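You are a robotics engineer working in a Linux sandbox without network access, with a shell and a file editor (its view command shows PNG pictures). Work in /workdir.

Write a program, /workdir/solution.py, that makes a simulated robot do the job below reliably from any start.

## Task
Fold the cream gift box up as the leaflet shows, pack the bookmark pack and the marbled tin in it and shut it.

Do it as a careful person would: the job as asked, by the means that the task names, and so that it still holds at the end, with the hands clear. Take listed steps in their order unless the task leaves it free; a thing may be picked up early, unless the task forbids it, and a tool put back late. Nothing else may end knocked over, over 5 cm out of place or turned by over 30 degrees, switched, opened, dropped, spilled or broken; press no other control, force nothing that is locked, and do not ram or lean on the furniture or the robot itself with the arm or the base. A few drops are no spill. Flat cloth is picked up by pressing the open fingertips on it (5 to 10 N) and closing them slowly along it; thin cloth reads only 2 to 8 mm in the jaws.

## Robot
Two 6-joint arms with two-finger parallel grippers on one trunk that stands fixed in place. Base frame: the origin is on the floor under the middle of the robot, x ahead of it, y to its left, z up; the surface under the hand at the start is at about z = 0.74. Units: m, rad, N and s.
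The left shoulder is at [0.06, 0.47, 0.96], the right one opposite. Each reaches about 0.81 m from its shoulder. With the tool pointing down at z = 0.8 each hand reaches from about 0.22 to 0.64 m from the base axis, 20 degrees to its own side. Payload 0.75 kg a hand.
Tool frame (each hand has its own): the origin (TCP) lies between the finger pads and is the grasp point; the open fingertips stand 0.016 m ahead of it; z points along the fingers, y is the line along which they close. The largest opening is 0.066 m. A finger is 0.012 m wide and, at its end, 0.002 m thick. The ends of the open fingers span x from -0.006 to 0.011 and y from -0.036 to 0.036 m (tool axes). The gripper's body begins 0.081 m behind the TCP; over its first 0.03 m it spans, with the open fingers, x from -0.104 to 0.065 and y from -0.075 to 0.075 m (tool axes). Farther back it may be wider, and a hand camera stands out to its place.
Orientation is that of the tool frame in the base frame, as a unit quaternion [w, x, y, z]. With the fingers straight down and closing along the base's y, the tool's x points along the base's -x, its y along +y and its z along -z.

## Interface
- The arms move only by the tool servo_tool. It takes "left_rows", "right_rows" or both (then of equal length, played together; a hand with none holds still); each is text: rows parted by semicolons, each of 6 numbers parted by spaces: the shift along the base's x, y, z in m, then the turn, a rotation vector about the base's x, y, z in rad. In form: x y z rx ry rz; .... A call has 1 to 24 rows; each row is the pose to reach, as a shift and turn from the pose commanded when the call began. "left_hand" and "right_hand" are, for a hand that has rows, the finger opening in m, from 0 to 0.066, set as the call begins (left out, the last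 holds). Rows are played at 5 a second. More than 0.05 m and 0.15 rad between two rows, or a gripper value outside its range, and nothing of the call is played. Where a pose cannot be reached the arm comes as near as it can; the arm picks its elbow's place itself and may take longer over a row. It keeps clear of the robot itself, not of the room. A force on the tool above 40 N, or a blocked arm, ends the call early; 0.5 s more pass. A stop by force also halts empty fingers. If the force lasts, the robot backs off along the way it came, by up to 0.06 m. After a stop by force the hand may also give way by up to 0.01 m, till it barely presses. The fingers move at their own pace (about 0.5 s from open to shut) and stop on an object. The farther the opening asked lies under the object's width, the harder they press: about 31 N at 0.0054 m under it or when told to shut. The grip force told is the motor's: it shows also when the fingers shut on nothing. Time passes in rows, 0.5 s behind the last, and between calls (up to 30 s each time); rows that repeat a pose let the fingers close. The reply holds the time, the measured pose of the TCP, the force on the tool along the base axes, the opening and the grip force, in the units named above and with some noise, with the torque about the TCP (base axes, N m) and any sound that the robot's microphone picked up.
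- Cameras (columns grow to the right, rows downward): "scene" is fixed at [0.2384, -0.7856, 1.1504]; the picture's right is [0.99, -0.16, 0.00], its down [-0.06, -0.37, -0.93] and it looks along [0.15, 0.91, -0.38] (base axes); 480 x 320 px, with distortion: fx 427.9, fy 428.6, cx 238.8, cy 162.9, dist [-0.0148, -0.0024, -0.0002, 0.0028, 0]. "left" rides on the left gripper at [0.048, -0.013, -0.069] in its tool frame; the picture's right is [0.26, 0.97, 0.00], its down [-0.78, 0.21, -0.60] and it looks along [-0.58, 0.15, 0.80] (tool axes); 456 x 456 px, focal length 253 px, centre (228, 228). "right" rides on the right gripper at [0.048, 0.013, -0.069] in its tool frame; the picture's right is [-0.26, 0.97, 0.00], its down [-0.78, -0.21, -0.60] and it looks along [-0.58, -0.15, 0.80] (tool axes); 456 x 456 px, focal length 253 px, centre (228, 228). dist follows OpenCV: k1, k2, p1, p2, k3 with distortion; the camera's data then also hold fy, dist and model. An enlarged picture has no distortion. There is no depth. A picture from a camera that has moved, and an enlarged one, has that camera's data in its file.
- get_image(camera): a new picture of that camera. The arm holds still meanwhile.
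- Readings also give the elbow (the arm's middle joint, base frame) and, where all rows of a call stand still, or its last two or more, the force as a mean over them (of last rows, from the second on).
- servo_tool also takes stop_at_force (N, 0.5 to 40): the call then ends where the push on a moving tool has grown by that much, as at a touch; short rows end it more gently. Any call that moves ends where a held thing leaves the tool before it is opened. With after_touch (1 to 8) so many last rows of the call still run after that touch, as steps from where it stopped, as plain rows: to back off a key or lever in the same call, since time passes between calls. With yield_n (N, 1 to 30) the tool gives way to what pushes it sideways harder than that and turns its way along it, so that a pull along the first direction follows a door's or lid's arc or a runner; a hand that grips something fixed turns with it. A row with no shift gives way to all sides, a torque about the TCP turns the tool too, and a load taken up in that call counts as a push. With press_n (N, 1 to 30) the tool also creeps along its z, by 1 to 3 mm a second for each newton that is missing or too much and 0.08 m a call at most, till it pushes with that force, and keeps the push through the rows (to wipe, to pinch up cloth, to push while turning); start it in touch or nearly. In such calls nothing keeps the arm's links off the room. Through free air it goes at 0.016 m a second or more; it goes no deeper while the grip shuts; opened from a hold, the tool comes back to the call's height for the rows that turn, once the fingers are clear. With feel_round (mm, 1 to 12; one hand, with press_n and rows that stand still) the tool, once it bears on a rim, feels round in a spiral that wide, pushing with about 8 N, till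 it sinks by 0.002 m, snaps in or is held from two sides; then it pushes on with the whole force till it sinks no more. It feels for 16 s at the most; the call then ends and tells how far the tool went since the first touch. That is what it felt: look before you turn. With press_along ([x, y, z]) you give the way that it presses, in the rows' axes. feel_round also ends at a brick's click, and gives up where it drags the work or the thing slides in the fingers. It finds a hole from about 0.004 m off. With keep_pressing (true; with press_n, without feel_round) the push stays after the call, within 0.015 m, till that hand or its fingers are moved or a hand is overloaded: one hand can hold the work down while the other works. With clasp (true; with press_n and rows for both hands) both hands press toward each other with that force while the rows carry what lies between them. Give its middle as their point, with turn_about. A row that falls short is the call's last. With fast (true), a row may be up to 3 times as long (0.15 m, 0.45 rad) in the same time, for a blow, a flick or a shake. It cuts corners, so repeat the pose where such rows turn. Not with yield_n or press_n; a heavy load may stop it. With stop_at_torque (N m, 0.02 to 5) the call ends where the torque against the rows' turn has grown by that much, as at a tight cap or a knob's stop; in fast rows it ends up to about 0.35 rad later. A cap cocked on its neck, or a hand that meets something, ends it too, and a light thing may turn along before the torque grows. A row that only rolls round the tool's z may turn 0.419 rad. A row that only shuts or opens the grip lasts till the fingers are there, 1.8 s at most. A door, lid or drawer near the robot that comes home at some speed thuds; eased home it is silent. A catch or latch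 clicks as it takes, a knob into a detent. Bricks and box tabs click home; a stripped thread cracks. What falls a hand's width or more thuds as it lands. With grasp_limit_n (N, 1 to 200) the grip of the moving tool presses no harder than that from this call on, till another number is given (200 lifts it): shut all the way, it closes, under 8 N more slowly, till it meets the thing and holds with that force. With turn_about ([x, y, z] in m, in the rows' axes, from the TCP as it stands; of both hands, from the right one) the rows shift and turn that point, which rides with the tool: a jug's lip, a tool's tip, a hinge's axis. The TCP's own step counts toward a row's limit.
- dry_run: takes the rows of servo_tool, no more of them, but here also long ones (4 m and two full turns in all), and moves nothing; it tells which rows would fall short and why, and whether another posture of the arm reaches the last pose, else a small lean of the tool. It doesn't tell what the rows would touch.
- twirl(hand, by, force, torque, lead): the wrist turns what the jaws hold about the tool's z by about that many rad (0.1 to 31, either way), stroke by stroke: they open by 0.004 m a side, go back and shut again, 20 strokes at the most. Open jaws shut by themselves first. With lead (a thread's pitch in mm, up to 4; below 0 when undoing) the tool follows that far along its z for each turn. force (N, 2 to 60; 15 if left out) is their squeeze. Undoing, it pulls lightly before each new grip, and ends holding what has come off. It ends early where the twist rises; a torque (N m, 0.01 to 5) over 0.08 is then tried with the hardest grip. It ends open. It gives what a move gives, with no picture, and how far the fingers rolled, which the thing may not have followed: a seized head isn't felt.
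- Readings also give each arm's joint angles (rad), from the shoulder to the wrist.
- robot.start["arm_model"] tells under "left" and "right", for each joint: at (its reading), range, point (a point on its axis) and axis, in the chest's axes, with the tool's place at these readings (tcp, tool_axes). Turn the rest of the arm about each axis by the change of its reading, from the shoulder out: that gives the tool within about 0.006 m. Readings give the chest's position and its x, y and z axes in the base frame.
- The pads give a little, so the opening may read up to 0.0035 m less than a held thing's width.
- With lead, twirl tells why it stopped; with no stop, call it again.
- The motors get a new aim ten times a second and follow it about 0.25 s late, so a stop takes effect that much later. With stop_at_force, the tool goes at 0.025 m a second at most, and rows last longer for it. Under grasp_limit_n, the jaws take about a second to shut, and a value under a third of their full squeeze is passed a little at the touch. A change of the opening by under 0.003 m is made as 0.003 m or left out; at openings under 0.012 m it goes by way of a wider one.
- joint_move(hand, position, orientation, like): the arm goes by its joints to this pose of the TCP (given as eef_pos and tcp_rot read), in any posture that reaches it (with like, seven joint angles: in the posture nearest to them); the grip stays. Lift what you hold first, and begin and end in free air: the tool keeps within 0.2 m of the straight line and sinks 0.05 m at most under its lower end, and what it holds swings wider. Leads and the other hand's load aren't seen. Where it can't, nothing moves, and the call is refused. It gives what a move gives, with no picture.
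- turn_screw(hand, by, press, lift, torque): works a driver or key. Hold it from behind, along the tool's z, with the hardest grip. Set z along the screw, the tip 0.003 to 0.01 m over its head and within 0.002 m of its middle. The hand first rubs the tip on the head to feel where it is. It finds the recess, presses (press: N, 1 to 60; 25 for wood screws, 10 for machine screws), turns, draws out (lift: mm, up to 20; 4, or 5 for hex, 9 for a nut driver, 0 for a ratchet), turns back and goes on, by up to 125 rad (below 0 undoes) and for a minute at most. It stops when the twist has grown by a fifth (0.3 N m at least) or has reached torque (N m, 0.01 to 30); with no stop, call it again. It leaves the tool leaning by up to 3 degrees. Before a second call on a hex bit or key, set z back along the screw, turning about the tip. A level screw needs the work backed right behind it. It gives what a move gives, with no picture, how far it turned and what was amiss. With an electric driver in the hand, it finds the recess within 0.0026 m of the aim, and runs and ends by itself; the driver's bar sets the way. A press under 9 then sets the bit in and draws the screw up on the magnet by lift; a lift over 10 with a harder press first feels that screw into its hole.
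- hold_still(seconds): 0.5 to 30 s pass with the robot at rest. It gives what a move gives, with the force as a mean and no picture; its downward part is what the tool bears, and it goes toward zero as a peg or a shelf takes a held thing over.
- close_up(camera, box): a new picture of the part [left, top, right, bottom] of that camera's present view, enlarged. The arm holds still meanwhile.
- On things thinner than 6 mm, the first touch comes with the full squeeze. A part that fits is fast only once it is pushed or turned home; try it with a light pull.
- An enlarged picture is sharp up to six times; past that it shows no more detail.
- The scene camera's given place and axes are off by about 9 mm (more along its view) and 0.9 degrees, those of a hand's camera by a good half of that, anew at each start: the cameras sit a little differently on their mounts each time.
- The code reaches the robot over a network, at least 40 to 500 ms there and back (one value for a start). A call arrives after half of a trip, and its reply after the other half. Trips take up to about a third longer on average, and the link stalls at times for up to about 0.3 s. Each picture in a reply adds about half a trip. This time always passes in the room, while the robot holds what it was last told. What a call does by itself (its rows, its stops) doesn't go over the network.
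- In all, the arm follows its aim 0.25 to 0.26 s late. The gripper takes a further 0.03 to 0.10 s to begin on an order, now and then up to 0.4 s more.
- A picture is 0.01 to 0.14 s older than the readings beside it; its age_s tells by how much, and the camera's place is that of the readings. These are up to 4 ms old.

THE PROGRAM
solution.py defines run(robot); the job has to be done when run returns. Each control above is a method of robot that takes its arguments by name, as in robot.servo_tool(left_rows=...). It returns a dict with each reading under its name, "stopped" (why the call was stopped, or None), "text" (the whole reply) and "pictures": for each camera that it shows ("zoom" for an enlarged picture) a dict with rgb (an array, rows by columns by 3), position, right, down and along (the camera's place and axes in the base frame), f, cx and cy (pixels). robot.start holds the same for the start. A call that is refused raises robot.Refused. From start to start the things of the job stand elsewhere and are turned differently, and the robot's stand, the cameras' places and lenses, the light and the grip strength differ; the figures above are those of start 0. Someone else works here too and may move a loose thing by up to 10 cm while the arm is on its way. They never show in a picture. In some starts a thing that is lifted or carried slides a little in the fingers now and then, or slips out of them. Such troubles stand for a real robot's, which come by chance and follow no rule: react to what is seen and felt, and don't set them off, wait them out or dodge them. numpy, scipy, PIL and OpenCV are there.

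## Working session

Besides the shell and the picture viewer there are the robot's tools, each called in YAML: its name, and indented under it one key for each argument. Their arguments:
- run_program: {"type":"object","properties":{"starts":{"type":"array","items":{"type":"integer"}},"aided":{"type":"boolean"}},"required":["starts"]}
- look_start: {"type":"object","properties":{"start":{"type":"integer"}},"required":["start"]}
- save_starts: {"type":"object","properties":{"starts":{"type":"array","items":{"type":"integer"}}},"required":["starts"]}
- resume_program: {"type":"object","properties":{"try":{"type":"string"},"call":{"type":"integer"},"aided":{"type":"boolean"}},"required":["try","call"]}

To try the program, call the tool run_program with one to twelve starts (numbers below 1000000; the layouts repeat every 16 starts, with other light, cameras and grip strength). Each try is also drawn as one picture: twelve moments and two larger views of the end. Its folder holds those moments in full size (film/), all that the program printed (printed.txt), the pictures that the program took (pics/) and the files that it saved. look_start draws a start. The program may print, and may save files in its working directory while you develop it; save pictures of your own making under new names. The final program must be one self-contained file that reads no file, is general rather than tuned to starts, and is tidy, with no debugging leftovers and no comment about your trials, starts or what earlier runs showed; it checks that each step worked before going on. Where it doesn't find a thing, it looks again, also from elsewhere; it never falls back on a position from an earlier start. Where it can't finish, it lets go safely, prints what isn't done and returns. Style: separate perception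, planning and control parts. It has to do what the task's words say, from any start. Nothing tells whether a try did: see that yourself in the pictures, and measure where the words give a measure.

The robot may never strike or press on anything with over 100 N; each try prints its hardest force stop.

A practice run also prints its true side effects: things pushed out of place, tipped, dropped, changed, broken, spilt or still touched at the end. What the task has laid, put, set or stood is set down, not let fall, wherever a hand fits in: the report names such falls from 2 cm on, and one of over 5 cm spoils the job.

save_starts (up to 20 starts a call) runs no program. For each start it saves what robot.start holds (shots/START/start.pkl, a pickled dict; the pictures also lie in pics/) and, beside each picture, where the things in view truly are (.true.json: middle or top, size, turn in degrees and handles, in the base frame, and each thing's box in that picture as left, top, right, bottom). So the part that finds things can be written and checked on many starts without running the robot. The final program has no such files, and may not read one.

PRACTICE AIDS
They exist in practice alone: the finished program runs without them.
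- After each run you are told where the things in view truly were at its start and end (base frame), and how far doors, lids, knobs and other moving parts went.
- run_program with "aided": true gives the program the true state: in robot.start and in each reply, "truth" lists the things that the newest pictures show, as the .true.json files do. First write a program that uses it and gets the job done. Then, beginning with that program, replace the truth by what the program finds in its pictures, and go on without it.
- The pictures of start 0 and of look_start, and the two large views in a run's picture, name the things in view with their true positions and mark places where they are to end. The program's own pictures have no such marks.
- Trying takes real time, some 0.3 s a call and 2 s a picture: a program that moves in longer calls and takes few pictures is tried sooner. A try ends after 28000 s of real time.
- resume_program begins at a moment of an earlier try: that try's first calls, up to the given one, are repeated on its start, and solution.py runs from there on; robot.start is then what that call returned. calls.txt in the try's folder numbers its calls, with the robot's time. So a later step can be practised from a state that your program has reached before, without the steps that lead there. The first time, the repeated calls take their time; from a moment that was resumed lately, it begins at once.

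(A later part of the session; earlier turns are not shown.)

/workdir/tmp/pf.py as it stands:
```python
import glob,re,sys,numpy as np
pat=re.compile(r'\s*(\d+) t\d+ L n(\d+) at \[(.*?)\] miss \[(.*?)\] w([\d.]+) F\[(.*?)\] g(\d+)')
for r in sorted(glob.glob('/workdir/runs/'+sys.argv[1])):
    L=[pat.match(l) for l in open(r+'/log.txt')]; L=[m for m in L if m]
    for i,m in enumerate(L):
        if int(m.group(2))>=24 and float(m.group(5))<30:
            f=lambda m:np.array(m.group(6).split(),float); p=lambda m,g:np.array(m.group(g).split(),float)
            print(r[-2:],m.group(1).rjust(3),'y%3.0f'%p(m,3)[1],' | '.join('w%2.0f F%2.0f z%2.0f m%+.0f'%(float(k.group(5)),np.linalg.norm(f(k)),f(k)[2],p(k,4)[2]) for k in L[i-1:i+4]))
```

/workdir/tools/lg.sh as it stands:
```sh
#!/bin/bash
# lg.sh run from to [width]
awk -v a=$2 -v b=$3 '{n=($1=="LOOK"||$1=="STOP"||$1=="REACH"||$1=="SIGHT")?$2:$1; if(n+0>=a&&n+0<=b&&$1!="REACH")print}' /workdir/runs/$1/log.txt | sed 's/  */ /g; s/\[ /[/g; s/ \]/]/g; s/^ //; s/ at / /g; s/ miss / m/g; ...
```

run_program:
  starts: [85,89,90,61,69,51]
  aided: true

```text
start 85: the program ran to its end; ended at 694 s after 411 calls; force stops 0; side effects: none; picture: runs/075_start85/film.png
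truly, at the start (base frame, m): cream gift box middle [0.522, 0.221, 0.741], turned -16.0 degrees; bookmark pack middle [0.48, -0.01, 0.749], turned -91.0 degrees; cream gift box inside top [0.523, 0.223, 0.743], turned -16.0 degrees; marbled tin middle [0.35, 0.049, 0.75], turned -18.0 degrees; cream gift box left back ear middle [0.436, 0.339, 0.741], turned to 0.0 degrees (shut 90.0, open 0.0); cream gift box left lid wing middle [0.469, 0.421, 0.741], turned to 0.0 degrees (shut 90.0, open 0.0); cream gift box back wall middle [0.547, 0.308, 0.741], turned to -0.0 degrees (shut 90.0, open 0.0); cream gift box lid middle [0.569, 0.39, 0.741], turned to -0.0 degrees (shut 90.0, open 0.0); cream gift box left side middle [0.411, 0.252, 0.741], turned to 0.0 degrees (shut 90.0, open 0.0); cream gift box inner wall middle [0.484, 0.083, 0.741], turned to -0.0 degrees (shut 90.0, open 0.0); cream gift box lid flap middle [0.591, 0.468, 0.741], turned to 0.0 degrees (shut 90.0, open 0.0); cream gift box wall top middle [0.491, 0.109, 0.741], turned to -0.0 degrees (shut 90.0, open 0.0); cream gift box left front ear middle [0.387, 0.163, 0.741], turned to -0.0 degrees (shut 90.0, open 0.0); cream gift box right lid wing middle [0.671, 0.365, 0.741], turned to 0.0 degrees (shut 90.0, open 0.0); cream gift box right back ear middle [0.657, 0.277, 0.741], turned to 0.0 degrees (shut 90.0, open 0.0); cream gift box front wall middle [0.498, 0.134, 0.741], turned to -0.0 degrees (shut 90.0, open 0.0)
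truly, at the end (base frame, m): cream gift box middle [0.378, 0.001, 0.742], turned -4.0 degrees; bookmark pack middle [0.404, -0.288, 0.749], turned -91.0 degrees; cream gift box inside top [0.378, 0.003, 0.743], turned -4.0 degrees; marbled tin middle [0.508, -0.348, 0.75], turned -19.0 degrees; cream gift box lid flap middle [0.396, 0.25, 0.756], turned to 48.6 degrees (shut 90.0, open 0.0); cream gift box lid middle [0.39, 0.176, 0.742], turned to 0.0 degrees (shut 90.0, open 0.0); cream gift box right lid wing middle [0.475, 0.173, 0.759], turned to 96.2 degrees (shut 90.0, open 0.0); cream gift box back wall middle [0.384, 0.092, 0.742], turned to -0.0 degrees (shut 90.0, open 0.0); cream gift box right back ear middle [0.448, 0.061, 0.766], turned to 87.2 degrees (shut 90.0, open 0.0); cream gift box left back ear middle [0.317, 0.07, 0.766], turned to 87.6 degrees (shut 90.0, open 0.0); cream gift box wall top middle [0.374, -0.062, 0.789], turned to 79.1 degrees (shut 90.0, open 0.0); cream gift box front wall middle [0.374, -0.065, 0.765], turned to 89.5 degrees (shut 90.0, open 0.0); cream gift box right side middle [0.47, -0.005, 0.765], turned to 88.7 degrees (shut 90.0, open 0.0); cream gift box left side middle [0.286, 0.008, 0.765], turned to 88.7 degrees (shut 90.0, open 0.0)
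truly, parts that move: cream gift box left back ear turns from 90 (shut) to 0 (open) degrees: 0 at the start, -35.5 to 160.6 on the way, 87.6 at the end; cream gift box left lid wing turns from 90 (shut) to 0 (open) degrees: 0 at the start, 0 to 160.5 on the way, 94 at the end; cream gift box back wall turns from 90 (shut) to 0 (open) degrees: -0 at the start, -7.3 to 0.2 on the way, -0 at the end; cream gift box lid turns from 90 (shut) to 0 (open) degrees: -0 at the start, -0.2 to 5.5 on the way, 0 at the end; cream gift box left side turns from 90 (shut) to 0 (open) degrees: 0 at the start, 0 to 148.4 on the way, 88.7 at the end; cream gift box inner wall turns from 90 (shut) to 0 (open) degrees: -0 at the start, -1.4 to 109.1 on the way, 99.9 at the end; cream gift box lid flap turns from 90 (shut) to 0 (open) degrees: 0 at the start, 0 to 107.2 on the way, 48.6 at the end; cream gift box wall top turns from 90 (shut) to 0 (open) degrees: -0 at the start, -0.1 to 98.4 on the way, 79.1 at the end
0 things @0-47 t72 [526.2 217.6 -15.9] 
1 room @47-66 t110 [526.2 217.6 -15.9] 
2 ready @66-103 t171 [402.7 151.4  -1.4] 
3 up @103-195 t310 [400.5 156.8  -1.6] ns=86 nfe=-16 nbe=-16 fs=85 ffe=-8 fbe=-8
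4 wall @195-207 t327 [399.  163.4  -1.8] ri=7 ns=86 nfe=-16 nbe=-16 fs=85 ffe=-8 fbe=-8
5 in @207-248 t406 [385.1  19.6  -4.7] ri=8 ns=84 nbe=91 fs=82 ffe=-8 fbe=88
6 in @248-281 t469 [383.3  17.4  -3.5] ri=8 ns=85 nfe=84 nbe=90 fs=85 ffe=84 fbe=88
7 wall @281-320 t543 [385.4  19.7  -4.2] fr=90 ri=79 in=100 ns=89 nfe=90 nbe=88 fs=89 ffe=90 fbe=88
8 up @320-411 t693 [379.1   0.8  -4.5] fr=90 ri=79 fl=49 ns=89 nfe=90 nbe=88 nw=94 fs=89 fbe=87 fw=96

start 89: the program ran to its end; ended at 672 s after 420 calls; force stops 0; side effects: none; picture: runs/075_start89/film.png
truly, at the start (base frame, m): cream gift box middle [0.414, 0.03, 0.741], turned -13.0 degrees; bookmark pack middle [0.54, -0.271, 0.749], turned -121.0 degrees; cream gift box inside top [0.415, 0.032, 0.743], turned -13.0 degrees; marbled tin middle [0.328, -0.308, 0.75], turned -54.0 degrees; cream gift box inner wall middle [0.382, -0.11, 0.741], turned to 0.0 degrees (shut 90.0, open 0.0); cream gift box wall top middle [0.388, -0.084, 0.741], turned to -0.0 degrees (shut 90.0, open 0.0); cream gift box left side middle [0.302, 0.056, 0.741], turned to 0.0 degrees (shut 90.0, open 0.0); cream gift box left front ear middle [0.282, -0.034, 0.741], turned to -0.0 degrees (shut 90.0, open 0.0); cream gift box left back ear middle [0.323, 0.144, 0.741], turned to 0.0 degrees (shut 90.0, open 0.0); cream gift box front wall middle [0.394, -0.058, 0.741], turned to -0.0 degrees (shut 90.0, open 0.0); cream gift box right front ear middle [0.506, -0.086, 0.741], turned to -0.0 degrees (shut 90.0, open 0.0); cream gift box back wall middle [0.435, 0.118, 0.741], turned to -0.0 degrees (shut 90.0, open 0.0); cream gift box left lid wing middle [0.353, 0.227, 0.741], turned to 0.0 degrees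 (shut 90.0, open 0.0); cream gift box lid middle [0.454, 0.201, 0.741], turned to -0.0 degrees (shut 90.0, open 0.0); cream gift box right side middle [0.527, 0.004, 0.741], turned to 0.0 degrees (shut 90.0, open 0.0); cream gift box right back ear middle [0.547, 0.092, 0.741], turned to 0.0 degrees (shut 90.0, open 0.0)
truly, at the end (base frame, m): cream gift box middle [0.371, -0.004, 0.742], turned -5.0 degrees; bookmark pack middle [0.54, -0.271, 0.749], turned -121.0 degrees; cream gift box inside top [0.371, -0.002, 0.743], turned -5.0 degrees; marbled tin middle [0.328, -0.308, 0.75], turned -54.0 degrees; cream gift box lid flap middle [0.392, 0.245, 0.756], turned to 47.7 degrees (shut 90.0, open 0.0); cream gift box lid middle [0.386, 0.171, 0.742], turned to -0.0 degrees (shut 90.0, open 0.0); cream gift box left lid wing middle [0.3, 0.181, 0.759], turned to 94.4 degrees (shut 90.0, open 0.0); cream gift box right lid wing middle [0.471, 0.167, 0.759], turned to 95.9 degrees (shut 90.0, open 0.0); cream gift box back wall middle [0.379, 0.086, 0.742], turned to -0.0 degrees (shut 90.0, open 0.0); cream gift box left back ear middle [0.311, 0.067, 0.766], turned to 86.1 degrees (shut 90.0, open 0.0); cream gift box right back ear middle [0.442, 0.055, 0.766], turned to 87.5 degrees (shut 90.0, open 0.0); cream gift box wall top middle [0.366, -0.067, 0.789], turned to 79.8 degrees (shut 90.0, open 0.0); cream gift box front wall middle [0.366, -0.07, 0.765], turned to 89.5 degrees (shut 90.0, open 0.0); cream gift box left side middle [0.279, 0.004, 0.765], turned to 88.7 degrees (shut 90.0, open 0.0); cream gift box right side middle [0.463, -0.011, 0.765], turned to 88.7 degrees (shut 90.0, open 0.0); leaflet middle [0.776, 0.048, 0.873], turned -103.0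 degrees
truly, parts that move: cream gift box inner wall turns from 90 (shut) to 0 (open) degrees: 0 at the start, -1.2 to 108.5 on the way, 99.2 at the end; cream gift box wall top turns from 90 (shut) to 0 (open) degrees: -0 at the start, -0 to 98.2 on the way, 79.8 at the end; cream gift box left side turns from 90 (shut) to 0 (open) degrees: 0 at the start, 0 to 144.6 on the way, 88.7 at the end; cream gift box left front ear turns from 90 (shut) to 0 (open) degrees: -0 at the start, -23.5 to 151.7 on the way, 89.6 at the end; cream gift box left back ear turns from 90 (shut) to 0 (open) degrees: 0 at the start, -23.5 to 161 on the way, 86.1 at the end; cream gift box front wall turns from 90 (shut) to 0 (open) degrees: -0 at the start, -2.7 to 91.1 on the way, 89.5 at the end; cream gift box right front ear turns from 90 (shut) to 0 (open) degrees: -0 at the start, -19.7 to 148 on the way, 89.6 at the end; cream gift box back wall turns from 90 (shut) to 0 (open) degrees: -0 at the start, -5.8 to 0.2 on the way, -0 at the end
0 things @0-47 t75 [412.2  24.7 -13.8] 
1 room @47-47 t75 [412.2  24.7 -13.8] 
2 ready @47-89 t144 [387.4 116.4 -13.8] 
3 up @89-191 t288 [380.  133.2 -14.1] ns=83 nfe=-9 nbe=-9 fs=84 ffe=-5 fbe=-5
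4 wall @191-203 t305 [378.6 138.5 -14.5] ri=6 ns=83 nfe=-9 nbe=-9 fs=84 ffe=-5 fbe=-5
5 in @203-236 t368 [379.3 140.5 -14.9] ri=6 ns=84 nbe=90 fs=84 ffe=-5 fbe=88
6 in @236-281 t448 [374.8   3.2  -4.1] ri=6 ns=84 nfe=85 nbe=90 fs=82 ffe=82 fbe=88
7 wall @281-321 t520 [376.4   5.5  -4.5] fr=90 ri=80 in=99 ns=89 nfe=90 nbe=86 fs=89 ffe=90 fbe=88
8 up @321-420 t672 [364.   -8.6  -5.7] fr=90 ri=80 in=99 fl=48 nfe=90 nbe=86 nw=94 ffe=90 fbe=88 fw=96

start 90: the program ran to its end; ended at 1136 s after 608 calls; force stops 1, the hardest at 40 N; side effects: none; picture: runs/075_start90/film.png
truly, at the start (base frame, m): cream gift box middle [0.504, 0.131, 0.741], turned 164.0 degrees; bookmark pack middle [0.597, -0.312, 0.749], turned -127.0 degrees; cream gift box inside top [0.504, 0.129, 0.743], turned 164.0 degrees; marbled tin middle [0.619, -0.211, 0.75], turned 50.0 degrees; cream gift box right side middle [0.394, 0.163, 0.741], turned to 0.0 degrees (shut 90.0, open 0.0); cream gift box right back ear middle [0.369, 0.077, 0.741], turned to 0.0 degrees (shut 90.0, open 0.0); cream gift box back wall middle [0.479, 0.044, 0.741], turned to -0.0 degrees (shut 90.0, open 0.0); cream gift box right front ear middle [0.42, 0.252, 0.741], turned to -0.0 degrees (shut 90.0, open 0.0); cream gift box right lid wing middle [0.354, -0.011, 0.741], turned to 0.0 degrees (shut 90.0, open 0.0); cream gift box front wall middle [0.53, 0.218, 0.741], turned to -0.0 degrees (shut 90.0, open 0.0); cream gift box lid middle [0.456, -0.037, 0.741], turned to -0.0 degrees (shut 90.0, open 0.0); cream gift box wall top middle [0.537, 0.243, 0.741], turned to -0.0 degrees (shut 90.0, open 0.0); cream gift box inner wall middle [0.544, 0.269, 0.741], turned to 0.0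 degrees (shut 90.0, open 0.0); cream gift box left side middle [0.615, 0.099, 0.741], turned to 0.0 degrees (shut 90.0, open 0.0); cream gift box left back ear middle [0.59, 0.013, 0.741], turned to 0.0 degrees (shut 90.0, open 0.0); cream gift box lid flap middle [0.433, -0.115, 0.741], turned to 0.0 degrees (shut 90.0, open 0.0)
truly, at the end (base frame, m): cream gift box middle [0.41, 0.069, 0.742], turned -3.0 degrees; bookmark pack middle [0.597, -0.312, 0.749], turned -127.0 degrees; cream gift box inside top [0.411, 0.071, 0.743], turned -3.0 degrees; marbled tin middle [0.619, -0.211, 0.75], turned 50.0 degrees; cream gift box left lid wing middle [0.316, 0.252, 0.742], turned to 0.2 degrees (shut 90.0, open 0.0); cream gift box lid middle [0.42, 0.244, 0.742], turned to -0.0 degrees (shut 90.0, open 0.0); cream gift box left back ear middle [0.347, 0.136, 0.767], turned to 88.7 degrees (shut 90.0, open 0.0); cream gift box lid flap middle [0.424, 0.324, 0.742], turned to 0.0 degrees (shut 90.0, open 0.0); cream gift box back wall middle [0.415, 0.159, 0.742], turned to -0.0 degrees (shut 90.0, open 0.0); cream gift box left side middle [0.317, 0.074, 0.765], turned to 85.8 degrees (shut 90.0, open 0.0); cream gift box right back ear middle [0.484, 0.13, 0.77], turned to 86.2 degrees (shut 90.0, open 0.0); cream gift box right lid wing middle [0.524, 0.241, 0.742], turned to 0.5 degrees (shut 90.0, open 0.0); cream gift box inner wall middle [0.405, -0.033, 0.806], turned to 7.3 degrees (shut 90.0, open 0.0); cream gift box wall top middle [0.405, -0.03, 0.78], turned to 30.5 degrees (shut 90.0, open 0.0); cream gift box left front ear middle [0.343, 0.01, 0.767], turned to 91.6 degrees (shut 90.0, open 0.0); cream gift box right side middle [0.506, 0.064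, 0.765], turned to 78.6 degrees (shut 90.0, open 0.0)
truly, parts that move: cream gift box right side turns from 90 (shut) to 0 (open) degrees: 0 at the start, 0 to 143.7 on the way, 78.6 at the end; cream gift box right back ear turns from 90 (shut) to 0 (open) degrees: 0 at the start, -20.6 to 156.7 on the way, 86.2 at the end; cream gift box back wall turns from 90 (shut) to 0 (open) degrees: -0 at the start, -0.7 to 2.7 on the way, -0 at the end; cream gift box right front ear turns from 90 (shut) to 0 (open) degrees: -0 at the start, -20.6 to 147.8 on the way, 82.9 at the end; cream gift box right lid wing turns from 90 (shut) to 0 (open) degrees: 0 at the start, 0 to 0.7 on the way, 0.5 at the end; cream gift box front wall turns from 90 (shut) to 0 (open) degrees: -0 at the start, -0.3 to 91 on the way, 47.4 at the end; cream gift box lid turns from 90 (shut) to 0 (open) degrees: -0 at the start, -0.2 to 1 on the way, -0 at the end; cream gift box wall top turns from 90 (shut) to 0 (open) degrees: -0 at the start, -0 to 92.7 on the way, 30.5 at the end
0 things @0-47 t76 [497.7 130.1 163.7] 
1 room @47-47 t76 [497.7 130.1 163.7] 
2 ready @47-129 t212 [431.1 167.6   0.8] 
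3 up @129-221 t346 [423.3 173.    2.5] ns=85 nfe=-12 nbe=-12 fs=84 ffe=-6 fbe=-6
4 wall @221-233 t363 [420.6 174.8   2.3] ri=7 ns=85 nfe=-12 nbe=-12 fs=84 ffe=-6 fbe=-6
5 in @233-273 t437 [428.4  38.3   2.2] ri=7 ns=85 nbe=91 fs=84 ffe=-6 fbe=88
6 in @273-335 t541 [422.8 -31.1   1.9] ri=7 ns=73 nfe=92 nbe=91 fs=84 ffe=83 fbe=88
STOP 360 row 2 (right hand):  40 N (the readings are from after the stop); 
Trouble: stopped in row 2 (right hand): the force on the tool passed its limit at 40 N (the readings are from after the stop); the commanded pose is now the measured one @360
Trouble: the tabs have not clicked home @406
Trouble: the tabs have not clicked home @450
Trouble: the tabs have not clicked home @494
Trouble: the tabs have not clicked home @538
Trouble: the box cannot be made out @562
Trouble: the box cannot be made out @584
Trouble: the box cannot be made out @606
FAILED 7 lock the front wall @ 608  ri=30 in=7 ns=86 nfe=92 nbe=89 fs=79 fbe=86

start 61: the program ran to its end; ended at 1024 s after 572 calls; force stops 0; side effects: none; picture: runs/075_start61/film.png
truly, at the start (base frame, m): cream gift box middle [0.53, 0.281, 0.741], turned -38.0 degrees; bookmark pack middle [0.529, -0.024, 0.749], turned 117.0 degrees; cream gift box inside top [0.531, 0.282, 0.743], turned -38.0 degrees; marbled tin middle [0.366, 0.04, 0.75], turned -156.0 degrees; cream gift box left front ear middle [0.382, 0.279, 0.741], turned to -0.0 degrees (shut 90.0, open 0.0); cream gift box left side middle [0.439, 0.352, 0.741], turned to 0.0 degrees (shut 90.0, open 0.0); cream gift box front wall middle [0.474, 0.21, 0.741], turned to -0.0 degrees (shut 90.0, open 0.0); cream gift box wall top middle [0.457, 0.188, 0.741], turned to -0.0 degrees (shut 90.0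, open 0.0); cream gift box left back ear middle [0.494, 0.422, 0.741], turned to 0.0 degrees (shut 90.0, open 0.0); cream gift box inner wall middle [0.441, 0.168, 0.741], turned to 0.0 degrees (shut 90.0, open 0.0); cream gift box back wall middle [0.585, 0.352, 0.741], turned to -0.0 degrees (shut 90.0, open 0.0); cream gift box right front ear middle [0.563, 0.137, 0.741], turned to -0.0 degrees (shut 90.0, open 0.0); cream gift box left lid wing middle [0.557, 0.485, 0.741], turned to 0.0 degrees (shut 90.0, open 0.0); cream gift box right side middle [0.62, 0.21, 0.741], turned to 0.0 degrees (shut 90.0, open 0.0); cream gift box lid middle [0.638, 0.419, 0.741], turned to -0.0 degrees (shut 90.0, open 0.0); cream gift box right back ear middle [0.675, 0.28, 0.741], turned to 0.0 degrees (shut 90.0, open 0.0)
truly, at the end (base frame, m): cream gift box middle [0.423, -0.003, 0.742], turned -7.0 degrees; bookmark pack middle [0.406, -0.287, 0.749], turned 91.0 degrees; cream gift box inside top [0.423, -0.001, 0.743], turned -7.0 degrees; marbled tin middle [0.518, -0.353, 0.75], turned -154.0 degrees; cream gift box lid flap middle [0.454, 0.244, 0.756], turned to 48.1 degrees (shut 90.0, open 0.0); cream gift box lid middle [0.445, 0.171, 0.742], turned to -0.0 degrees (shut 90.0, open 0.0); cream gift box right lid wing middle [0.53, 0.163, 0.759], turned to 95.6 degrees (shut 90.0, open 0.0); cream gift box left lid wing middle [0.358, 0.185, 0.759], turned to 88.8 degrees (shut 90.0, open 0.0); cream gift box back wall middle [0.434, 0.087, 0.742], turned to -0.0 degrees (shut 90.0, open 0.0); cream gift box right back ear middle [0.496, 0.052, 0.766], turned to 88.7 degrees (shut 90.0, open 0.0); cream gift box left back ear middle [0.366, 0.068, 0.766],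 turned to 88.7 degrees (shut 90.0, open 0.0); cream gift box wall top middle [0.415, -0.066, 0.789], turned to 80.3 degrees (shut 90.0, open 0.0); cream gift box right side middle [0.514, -0.015, 0.765], turned to 88.7 degrees (shut 90.0, open 0.0); cream gift box left side middle [0.331, 0.008, 0.765], turned to 88.7 degrees (shut 90.0, open 0.0); cream gift box front wall middle [0.414, -0.069, 0.765], turned to 89.5 degrees (shut 90.0, open 0.0)
truly, parts that move: cream gift box left front ear turns from 90 (shut) to 0 (open) degrees: -0 at the start, -20.2 to 151.1 on the way, 89.6 at the end; cream gift box left side turns from 90 (shut) to 0 (open) degrees: 0 at the start, -0.1 to 143.3 on the way, 88.7 at the end; cream gift box front wall turns from 90 (shut) to 0 (open) degrees: -0 at the start, -0.2 to 91 on the way, 89.5 at the end; cream gift box wall top turns from 90 (shut) to 0 (open) degrees: -0 at the start, -0.1 to 98.4 on the way, 80.3 at the end; cream gift box left back ear turns from 90 (shut) to 0 (open) degrees: 0 at the start, -20.1 to 163 on the way, 88.7 at the end; cream gift box inner wall turns from 90 (shut) to 0 (open) degrees: 0 at the start, -1.4 to 109.7 on the way, 98.7 at the end; cream gift box back wall turns from 90 (shut) to 0 (open) degrees: -0 at the start, -6.7 to 0.2 on the way, -0 at the end; cream gift box right front ear turns from 90 (shut) to 0 (open) degrees: -0 at the start, -19.5 to 150.4 on the way, 89.6 at the end
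0 things @0-47 t82 [525.7 277.7 -38.2] 
1 room @47-69 t127 [525.7 277.7 -38.2] 
2 ready @69-127 t231 [389.5 132.5  -4.3] 
3 up @127-217 t380 [386.2 139.   -5.2] ns=83 nfe=-8 nbe=-8 fs=83 ffe=-6 fbe=-6
4 wall @217-229 t400 [384.  139.1  -5.4] ri=6 ns=83 nfe=-8 nbe=-8 fs=83 ffe=-6 fbe=-6
5 in @229-260 t467 [382.8 143.5  -4.9] ri=7 ns=84 nbe=91 fs=84 ffe=-6 fbe=90
6 in @260-302 t550 [390.6  -2.   -4.7] ri=7 ns=82 nfe=84 nbe=90 fs=82 ffe=84 fbe=89
7 wall @302-344 t635 [387.5  -2.5  -4.3] fr=90 ri=80 in=99 ns=89 nfe=90 nbe=89 fs=89 ffe=90 fbe=89
Trouble: the near wing does not stay up @503
8 up @344-572 t1023 [414.3  -4.1  -7.4] fr=90 ri=80 fl=48 ns=89 nfe=90 nbe=89 nw=89 fs=89 fbe=89 fw=96

start 69: the program ran to its end; ended at 843 s after 494 calls; force stops 0; side effects: none; picture: runs/075_start69/film.png
truly, at the start (base frame, m): cream gift box middle [0.522, 0.221, 0.741], turned -16.0 degrees; bookmark pack middle [0.48, -0.01, 0.749], turned -91.0 degrees; cream gift box inside top [0.523, 0.223, 0.743], turned -16.0 degrees; marbled tin middle [0.35, 0.049, 0.75], turned -18.0 degrees; cream gift box left back ear middle [0.436, 0.339, 0.741], turned to 0.0 degrees (shut 90.0, open 0.0); cream gift box left side middle [0.411, 0.252, 0.741], turned to 0.0 degrees (shut 90.0, open 0.0); cream gift box left lid wing middle [0.469, 0.421, 0.741], turned to 0.0 degrees (shut 90.0, open 0.0); cream gift box back wall middle [0.547, 0.308, 0.741], turned to -0.0 degrees (shut 90.0, open 0.0); cream gift box left front ear middle [0.387, 0.163, 0.741], turned to -0.0 degrees (shut 90.0, open 0.0); cream gift box lid middle [0.569, 0.39, 0.741], turned to -0.0 degrees (shut 90.0, open 0.0); cream gift box front wall middle [0.498, 0.134, 0.741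], turned to -0.0 degrees (shut 90.0, open 0.0); cream gift box inner wall middle [0.484, 0.083, 0.741], turned to -0.0 degrees (shut 90.0, open 0.0); cream gift box wall top middle [0.491, 0.109, 0.741], turned to -0.0 degrees (shut 90.0, open 0.0); cream gift box lid flap middle [0.591, 0.468, 0.741], turned to 0.0 degrees (shut 90.0, open 0.0); cream gift box right back ear middle [0.657, 0.277, 0.741], turned to 0.0 degrees (shut 90.0, open 0.0); cream gift box right side middle [0.633, 0.191, 0.741], turned to 0.0 degrees (shut 90.0, open 0.0)
truly, at the end (base frame, m): cream gift box middle [0.368, -0.022, 0.742], turned 3.0 degrees; bookmark pack middle [0.418, -0.325, 0.749], turned -128.0 degrees; cream gift box inside top [0.368, -0.02, 0.743], turned 3.0 degrees; marbled tin middle [0.507, -0.342, 0.75], turned -52.0 degrees; cream gift box lid flap middle [0.355, 0.226, 0.757], turned to 52.2 degrees (shut 90.0, open 0.0); cream gift box lid middle [0.359, 0.153, 0.742], turned to 0.0 degrees (shut 90.0, open 0.0); cream gift box right lid wing middle [0.443, 0.16, 0.759], turned to 96.8 degrees (shut 90.0, open 0.0); cream gift box left lid wing middle [0.273, 0.151, 0.759], turned to 93.6 degrees (shut 90.0, open 0.0); cream gift box back wall middle [0.363, 0.068, 0.742], turned to -0.0 degrees (shut 90.0, open 0.0); cream gift box right back ear middle [0.43, 0.045, 0.766], turned to 88.9 degrees (shut 90.0, open 0.0); cream gift box left back ear middle [0.299, 0.039, 0.766], turned to 87.4 degrees (shut 90.0, open 0.0); cream gift box wall top middle [0.371, -0.085, 0.789], turned to 82.0 degrees (shut 90.0, open 0.0); cream gift box front wall middle [0.371, -0.089, 0.765], turned to 89.4 degrees (shut 90.0, open 0.0); cream gift box inner wall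 middle [0.371, -0.082, 0.766], turned to 97.1 degrees (shut 90.0, open 0.0); cream gift box right side middle [0.46, -0.017, 0.765], turned to 88.8 degrees (shut 90.0, open 0.0); cream gift box left side middle [0.276, -0.027, 0.765], turned to 88.8 degrees (shut 90.0, open 0.0)
truly, parts that move: cream gift box left back ear turns from 90 (shut) to 0 (open) degrees: 0 at the start, -19.2 to 161.9 on the way, 87.4 at the end; cream gift box left side turns from 90 (shut) to 0 (open) degrees: 0 at the start, 0 to 143 on the way, 88.8 at the end; cream gift box left lid wing turns from 90 (shut) to 0 (open) degrees: 0 at the start, 0 to 159.8 on the way, 93.6 at the end; cream gift box back wall turns from 90 (shut) to 0 (open) degrees: -0 at the start, -5.7 to 1.2 on the way, -0 at the end; cream gift box left front ear turns from 90 (shut) to 0 (open) degrees: -0 at the start, -19.3 to 153.3 on the way, 89.6 at the end; cream gift box lid turns from 90 (shut) to 0 (open) degrees: -0 at the start, -0.2 to 4.3 on the way, 0 at the end; cream gift box front wall turns from 90 (shut) to 0 (open) degrees: -0 at the start, -0.2 to 91 on the way, 89.4 at the end; cream gift box inner wall turns from 90 (shut) to 0 (open) degrees: -0 at the start, -0.8 to 108.5 on the way, 97.1 at the end
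0 things @0-47 t75 [526.4 218.1 -15.9] 
Trouble: the tin cannot be made out @78
1 room @47-113 t184 [526.4 218.1 -15.9] 
2 ready @113-150 t249 [409.8 156.2  -1.9] 
3 up @150-240 t391 [403.2 159.2  -1.3] ns=82 nfe=-7 nbe=-7 fs=84 ffe=-6 fbe=-6
4 wall @240-252 t409 [400.1 167.6  -1.9] ri=6 ns=82 nfe=-7 nbe=-7 fs=84 ffe=-6 fbe=-6
5 in @252-296 t496 [390.4  35.8  -2.9] ri=7 ns=84 nbe=91 fs=84 ffe=-6 fbe=90
6 in @296-340 t577 [379.8  -9.1  -2.4] ri=7 ns=84 nfe=85 nbe=91 fs=83 ffe=83 fbe=89
7 wall @340-379 t652 [379.5  -6.   -2.5] fr=89 ri=82 in=97 ns=89 nfe=90 nbe=87 fs=89 ffe=90 fbe=89
8 up @379-494 t842 [369.5 -22.2   2.6] fr=89 ri=82 in=97 fl=52 nfe=90 nbe=87 nw=94 fs=89 fbe=89 fw=97

start 51: the program ran to its end; ended at 820 s after 477 calls; force stops 0; side effects: none; picture: runs/075_start51/film.png
truly, at the start (base frame, m): cream gift box middle [0.452, 0.147, 0.741], turned -165.0 degrees; bookmark pack middle [0.258, -0.233, 0.749], turned -144.0 degrees; cream gift box inside top [0.453, 0.146, 0.743], turned -165.0 degrees; marbled tin middle [0.582, -0.269, 0.75], turned -146.0 degrees; cream gift box right side middle [0.341, 0.117, 0.741], turned to 0.0 degrees (shut 90.0, open 0.0); cream gift box right front ear middle [0.317, 0.206, 0.741], turned to -0.0 degrees (shut 90.0, open 0.0); cream gift box right back ear middle [0.365, 0.03, 0.741], turned to 0.0 degrees (shut 90.0, open 0.0); cream gift box front wall middle [0.428, 0.234, 0.741], turned to -0.0 degrees (shut 90.0, open 0.0); cream gift box back wall middle [0.476, 0.06, 0.741], turned to -0.0 degrees (shut 90.0, open 0.0); cream gift box wall top middle [0.421, 0.26, 0.741], turned to -0.0 degrees (shut 90.0, open 0.0); cream gift box right lid wing middle [0.399, -0.052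, 0.741], turned to 0.0 degrees (shut 90.0, open 0.0); cream gift box inner wall middle [0.414, 0.286, 0.741], turned to 0.0 degrees (shut 90.0, open 0.0); cream gift box lid flap middle [0.52, -0.1, 0.741], turned to 0.0 degrees (shut 90.0, open 0.0); cream gift box lid middle [0.499, -0.022, 0.741], turned to -0.0 degrees (shut 90.0, open 0.0); cream gift box left side middle [0.563, 0.178, 0.741], turned to 0.0 degrees (shut 90.0, open 0.0); cream gift box left front ear middle [0.539, 0.267, 0.741], turned to -0.0 degrees (shut 90.0, open 0.0)
truly, at the end (base frame, m): cream gift box middle [0.382, -0.015, 0.742], turned -1.0 degrees; bookmark pack middle [0.404, -0.288, 0.749], turned -92.0 degrees; marbled tin middle [0.582, -0.269, 0.75], turned -146.0 degrees; cream gift box lid flap middle [0.387, 0.234, 0.756], turned to 48.8 degrees (shut 90.0, open 0.0); cream gift box lid middle [0.386, 0.16, 0.742], turned to -0.0 degrees (shut 90.0, open 0.0); cream gift box right lid wing middle [0.471, 0.161, 0.759], turned to 96.1 degrees (shut 90.0, open 0.0); cream gift box left lid wing middle [0.301, 0.165, 0.759], turned to 96.9 degrees (shut 90.0, open 0.0); cream gift box back wall middle [0.384, 0.075, 0.742], turned to -0.0 degrees (shut 90.0, open 0.0); cream gift box right back ear middle [0.449, 0.048, 0.765], turned to 86.7 degrees (shut 90.0, open 0.0); cream gift box left back ear middle [0.318, 0.05, 0.766], turned to 89.7 degrees (shut 90.0, open 0.0); cream gift box wall top middle [0.381, -0.079, 0.789], turned to 80.2 degrees (shut 90.0, open 0.0); cream gift box front wall middle [0.381, -0.082, 0.765], turned to 89.5 degrees (shut 90.0, open 0.0); cream gift box right side middle [0.474, -0.017, 0.765], turned to 88.9 degrees (shut 90.0, open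 0.0); cream gift box left side middle [0.29, -0.013, 0.765], turned to 88.8 degrees (shut 90.0, open 0.0); leaflet middle [0.727, 0.141, 0.873], turned -83.0 degrees
truly, parts that move: cream gift box right side turns from 90 (shut) to 0 (open) degrees: 0 at the start, 0 to 143.2 on the way, 88.9 at the end; cream gift box right front ear turns from 90 (shut) to 0 (open) degrees: -0 at the start, -19.6 to 148.4 on the way, 89.6 at the end; cream gift box right back ear turns from 90 (shut) to 0 (open) degrees: 0 at the start, -19.5 to 158 on the way, 86.7 at the end; cream gift box front wall turns from 90 (shut) to 0 (open) degrees: -0 at the start, -1.5 to 90.8 on the way, 89.5 at the end; cream gift box back wall turns from 90 (shut) to 0 (open) degrees: -0 at the start, -6.6 to 0.4 on the way, -0 at the end; cream gift box wall top turns from 90 (shut) to 0 (open) degrees: -0 at the start, -0.1 to 96.2 on the way, 80.2 at the end; cream gift box right lid wing turns from 90 (shut) to 0 (open) degrees: 0 at the start, 0 to 162.3 on the way, 96.1 at the end; cream gift box inner wall turns from 90 (shut) to 0 (open) degrees: 0 at the start, -1.3 to 109.7 on the way, 98.8 at the end
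0 things @0-48 t82 [ 455.5  143.1 -165.1] 
1 room @48-57 t102 [ 455.5  143.1 -165.1] 
2 ready @57-132 t231 [389.2 102.9  -2.5] 
3 up @132-234 t385 [373.  141.5  -2.6] ns=82 nbe=-6 fs=84 ffe=-7 fbe=-7
4 wall @234-246 t403 [371.1 145.1  -3. ] ri=7 ns=82 nfe=-6 nbe=-6 fs=84 ffe=-7 fbe=-7
5 in @246-278 t471 [370.5 146.4  -3.3] ri=7 ns=83 nbe=91 fs=84 ffe=-7 fbe=90
6 in @278-327 t558 [384.7  11.7  -3.2] ri=7 ns=84 nfe=82 nbe=90 fs=84 ffe=82 fbe=89
7 wall @327-370 t642 [384.2  13.1  -2.8] fr=90 ri=80 in=99 ns=89 nfe=90 nbe=90 fs=89 ffe=90 fbe=87
8 up @370-477 t820 [381.2 -17.1  -1.7] fr=90 ri=80 in=99 fl=49 nfe=90 nbe=90 nw=97 fs=89 fbe=87 fw=96
```

```bash
cd /workdir
python3 tmp/pf.py '075_*' | grep 'y18\|y19' | cut -c1-110 | head -24; tools/lg.sh 075_start90 273 362 400 | grep 'LOOK\|STOP' | sed 's/tries=. cpu[0-9.]* //; s/bias.*err/err/' | cut -c1-230
```

```text
51 389 y188 w35 F16 z16 m-3 | w 2 F27 z22 m+1 | w 2 F26 z21 m+1 | w 2 F13 z13 m-1 | w16 F13 z10 m-2
51 406 y188 w10 F12 z12 m-5 | w 8 F21 z17 m-2 | w 8 F20 z17 m-2 | w 8 F10 z 9 m-3 | w16 F12 z 9 m-3
51 444 y187 w 8 F18 z18 m-5 | w 8 F16 z16 m-1 | w 8 F16 z16 m-1 | w 8 F 8 z 8 m-3 | w16 F 9 z 9 m-2
61 363 y184 w32 F14 z 8 m+0 | w 2 F12 z 6 m+2 | w 2 F11 z 5 m+2 | w 2 F 5 z-2 m+0 | w17 F15 z-2 m+0
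61 380 y182 w12 F16 z 7 m-3 | w 2 F15 z13 m+5 | w 2 F15 z13 m+5 | w 2 F13 z 4 m+4 | w17 F14 z-0 m-1
61 397 y181 w 6 F15 z 9 m-4 | w 3 F19 z14 m+5 | w 3 F20 z14 m+5 | w 3 F 9 z 6 m+3 | w17 F17 z 1 m-1
61 414 y181 w11 F17 z10 m-4 | w 4 F21 z14 m+4 | w 4 F20 z13 m+4 | w 3 F12 z 7 m+4 | w17 F18 z 1 m-1
61 443 y184 w16 F13 z 9 m-4 | w 3 F21 z16 m+4 | w 3 F20 z15 m+4 | w 3 F 8 z 8 m+3 | w17 F14 z 1 m-1
61 460 y184 w14 F14 z 9 m-5 | w 4 F16 z16 m+3 | w 4 F17 z16 m+3 | w 4 F13 z 9 m+2 | w17 F13 z 4 m-1
61 477 y183 w16 F13 z10 m-4 | w 4 F21 z17 m+4 | w 4 F21 z16 m+4 | w 4 F 9 z 8 m+2 | w16 F15 z 3 m-1
61 494 y184 w14 F14 z10 m-4 | w 5 F23 z17 m+3 | w 5 F23 z17 m+3 | w 5 F 8 z 8 m+2 | w16 F15 z 4 m-1
61 529 y184 w26 F20 z20 m-3 | w 8 F15 z14 m+0 | w 8 F14 z14 m+0 | w 8 F 8 z 7 m-2 | w16 F10 z10 m-1
69 398 y191 w35 F17 z17 m-1 | w 7 F25 z20 m+1 | w 7 F24 z20 m+1 | w 7 F12 z11 m-0 | w16 F13 z12 m-0
69 427 y191 w29 F16 z15 m-3 | w 2 F13 z11 m-0 | w 2 F12 z10 m-0 | w 2 F 7 z 6 m-2 | w16 F10 z10 m-0
69 444 y186 w10 F15 z12 m-3 | w 7 F14 z13 m+1 | w 7 F15 z13 m+1 | w 7 F 7 z 6 m+0 | w16 F 9 z 9 m-0
85 339 y187 w32 F16 z16 m-1 | w 7 F26 z21 m+1 | w 7 F25 z21 m+1 | w 7 F13 z13 m-1 | w16 F16 z15 m+0
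85 369 y185 w21 F13 z13 m-4 | w 7 F14 z13 m+2 | w 7 F15 z14 m+2 | w 7 F 9 z 9 m-0 | w16 F12 z12 m+0
89 340 y190 w35 F17 z17 m-0 | w 7 F25 z21 m+1 | w 7 F24 z20 m+1 | w 7 F13 z11 m-1 | w16 F14 z13 m-0
89 369 y183 w26 F16 z16 m-2 | w 8 F15 z14 m+1 | w 8 F14 z14 m+1 | w 8 F 6 z 6 m-1 | w16 F13 z12 m-0
LOOK 276 l box ok=1 q=0.75 n=126 spot [428.2 37.6 2.7] d[-0.3 -0.7 0.5] err [-7.3 0.4 0.3] ri=7/7~1 ns=85/85~2 nfe=-11/-12~1 nbe=90/91~2 fs=86/84~1 ffe=-5/-6~0 fbe=87/88~1
LOOK 282 l box ok=1 q=0.75 n=137 spot [427.1 -25.1 2.2] d[5. 4.9 -0.1] err [-7.4 0.2 0.2] ri=7/7~1 ns=85/85~2 nfe=-11/-12~1 nbe=90/91~2 fs=86/84~1 ffe=-5/-6~0 fbe=88/88~1
LOOK 287 r box ok=1 q=0.77 n=125 spot [428.4 -24.6 2.] d[1.3 0.5 -0.2] err [-6.1 0.7 0.] ri=7/7~2 ns=86/85~2 nfe=-11/-12~1 nbe=90/91~1 fs=85/84~1 ffe=-5/-6~0 fbe=87/88~1
LOOK 293 r box ok=1 q=0.78 n=146 spot [422.9 -30.2 2.1] d[0.8 -0.3 -0.1] err [-5.6 1.3 -0.1] ri=7/7~2 ns=86/85~2 nfe=-11/-12~1 nbe=91/91~1 fs=85/84~1 ffe=-5/-6~0 fbe=87/88~1
LOOK 296 r box ok=1 q=0.65 n=64 spot [422.5 -31.9 1.8] d[-0.3 -1.6 -0.2] err [-6. -0.4 -0.3] ri=7/7~2 ns=85/85~1 nfe=-11/-12~1 nbe=91/91~2 fs=85/84~2 ffe=-5/-6~0 fbe=87/88~2
STOP 302 row 4 (right hand): the held thing left the tool; 
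LOOK 309 r box ok=1 q=0.65 n=70 spot [421.9 -32.1 2.3] d[-0.7 -0.3 0.5] err [-6.6 -0.6 0.1] ri=7/7~2 ns=82/86~1 nfe=-4/82~1 nbe=91/91~2 fs=85/84~2 fbe=87/88~2
LOOK 318 r box ok=1 q=0.71 n=69 spot [422.9 -31.8 1.9] d[1. 0.3 -0.4] err [-5.6 -0.3 -0.3] ri=7/7~2 ns=82/73~4 nfe=92/92~1 nbe=91/91~2 fs=85/84~2 fbe=87/88~2
LOOK 321 r box ok=1 q=0.74 n=162 spot [423.4 -30.5 2.3] d[0.5 1.3 0.4] err [-5.2 1. 0.1] ri=7/7~2 nbe=91/91~2 fs=85/83~1 ffe=-5/-6~0 fbe=87/88~2
STOP 327 row 10 (right hand): the held thing left the tool; 
LOOK 332 r box ok=1 q=0.71 n=76 spot [422.8 -31.1 1.9] d[-0.6 -0.6 -0.3] err [-5.1 1.5 0.3] ri=7/7~2 nbe=91/91~2 fs=86/84~1 ffe=84/83~1 fbe=87/88~2
LOOK 338 r box ok=1 q=0.77 n=243 spot [421.3 -31.6 1.6] d[-1.5 -0.5 -0.3] err [-6. -0.4 -0.1] ri=7/7~4 ns=75/73~1 nfe=86/92~1 nbe=90/91~1 fs=85/84~1 ffe=84/83~1 fbe=87/88~4
LOOK 341 r box ok=1 q=0.77 n=142 spot [421.6 -31.3 1.9] d[0.3 0.3 0.2] err [-5.8 -0.1 0.1] ri=6/7~3 in=-2/-1~4 ns=75/73~2 nfe=86/92~1 nbe=90/91~2 fs=85/84~1 ffe=84/83~1 fbe=86/88~2
STOP 360 row 2 (right hand): 40 N (the readings are from after the stop); 
```

```bash
cd /workdir; ls; wc -l src/*.py; cat dev/conf.py; ls runs | tail -30
```

```text
__pycache__
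dev
pics
runs
shots
solution.py
src
src_069
src_070
src_072
src_073
src_074
start0
tmp
tools
   184 src/a_geometry.py
   212 src/b_shapes.py
   404 src/c_perception.py
   509 src/d_planning.py
   241 src/e_control.py
   116 src/f_watch.py
   146 src/g_skills.py
   330 src/h_folding.py
   143 src/i_job.py
  2285 total
RESUME=None; UNTIL=9; TRIES=8; CHEAT=False; LOUD=False
073_start61
073_start66
073_start67
073_start68
073_start70
073_start71
073_start72
073_start74
073_start76
073_start77
073_start78
073_start79
074_start80
074_start81
074_start82
074_start83
074_start84
074_start85
074_start86
074_start87
074_start88
074_start89
074_start90
074_start91
075_start51
075_start61
075_start69
075_start85
075_start89
075_start90
```

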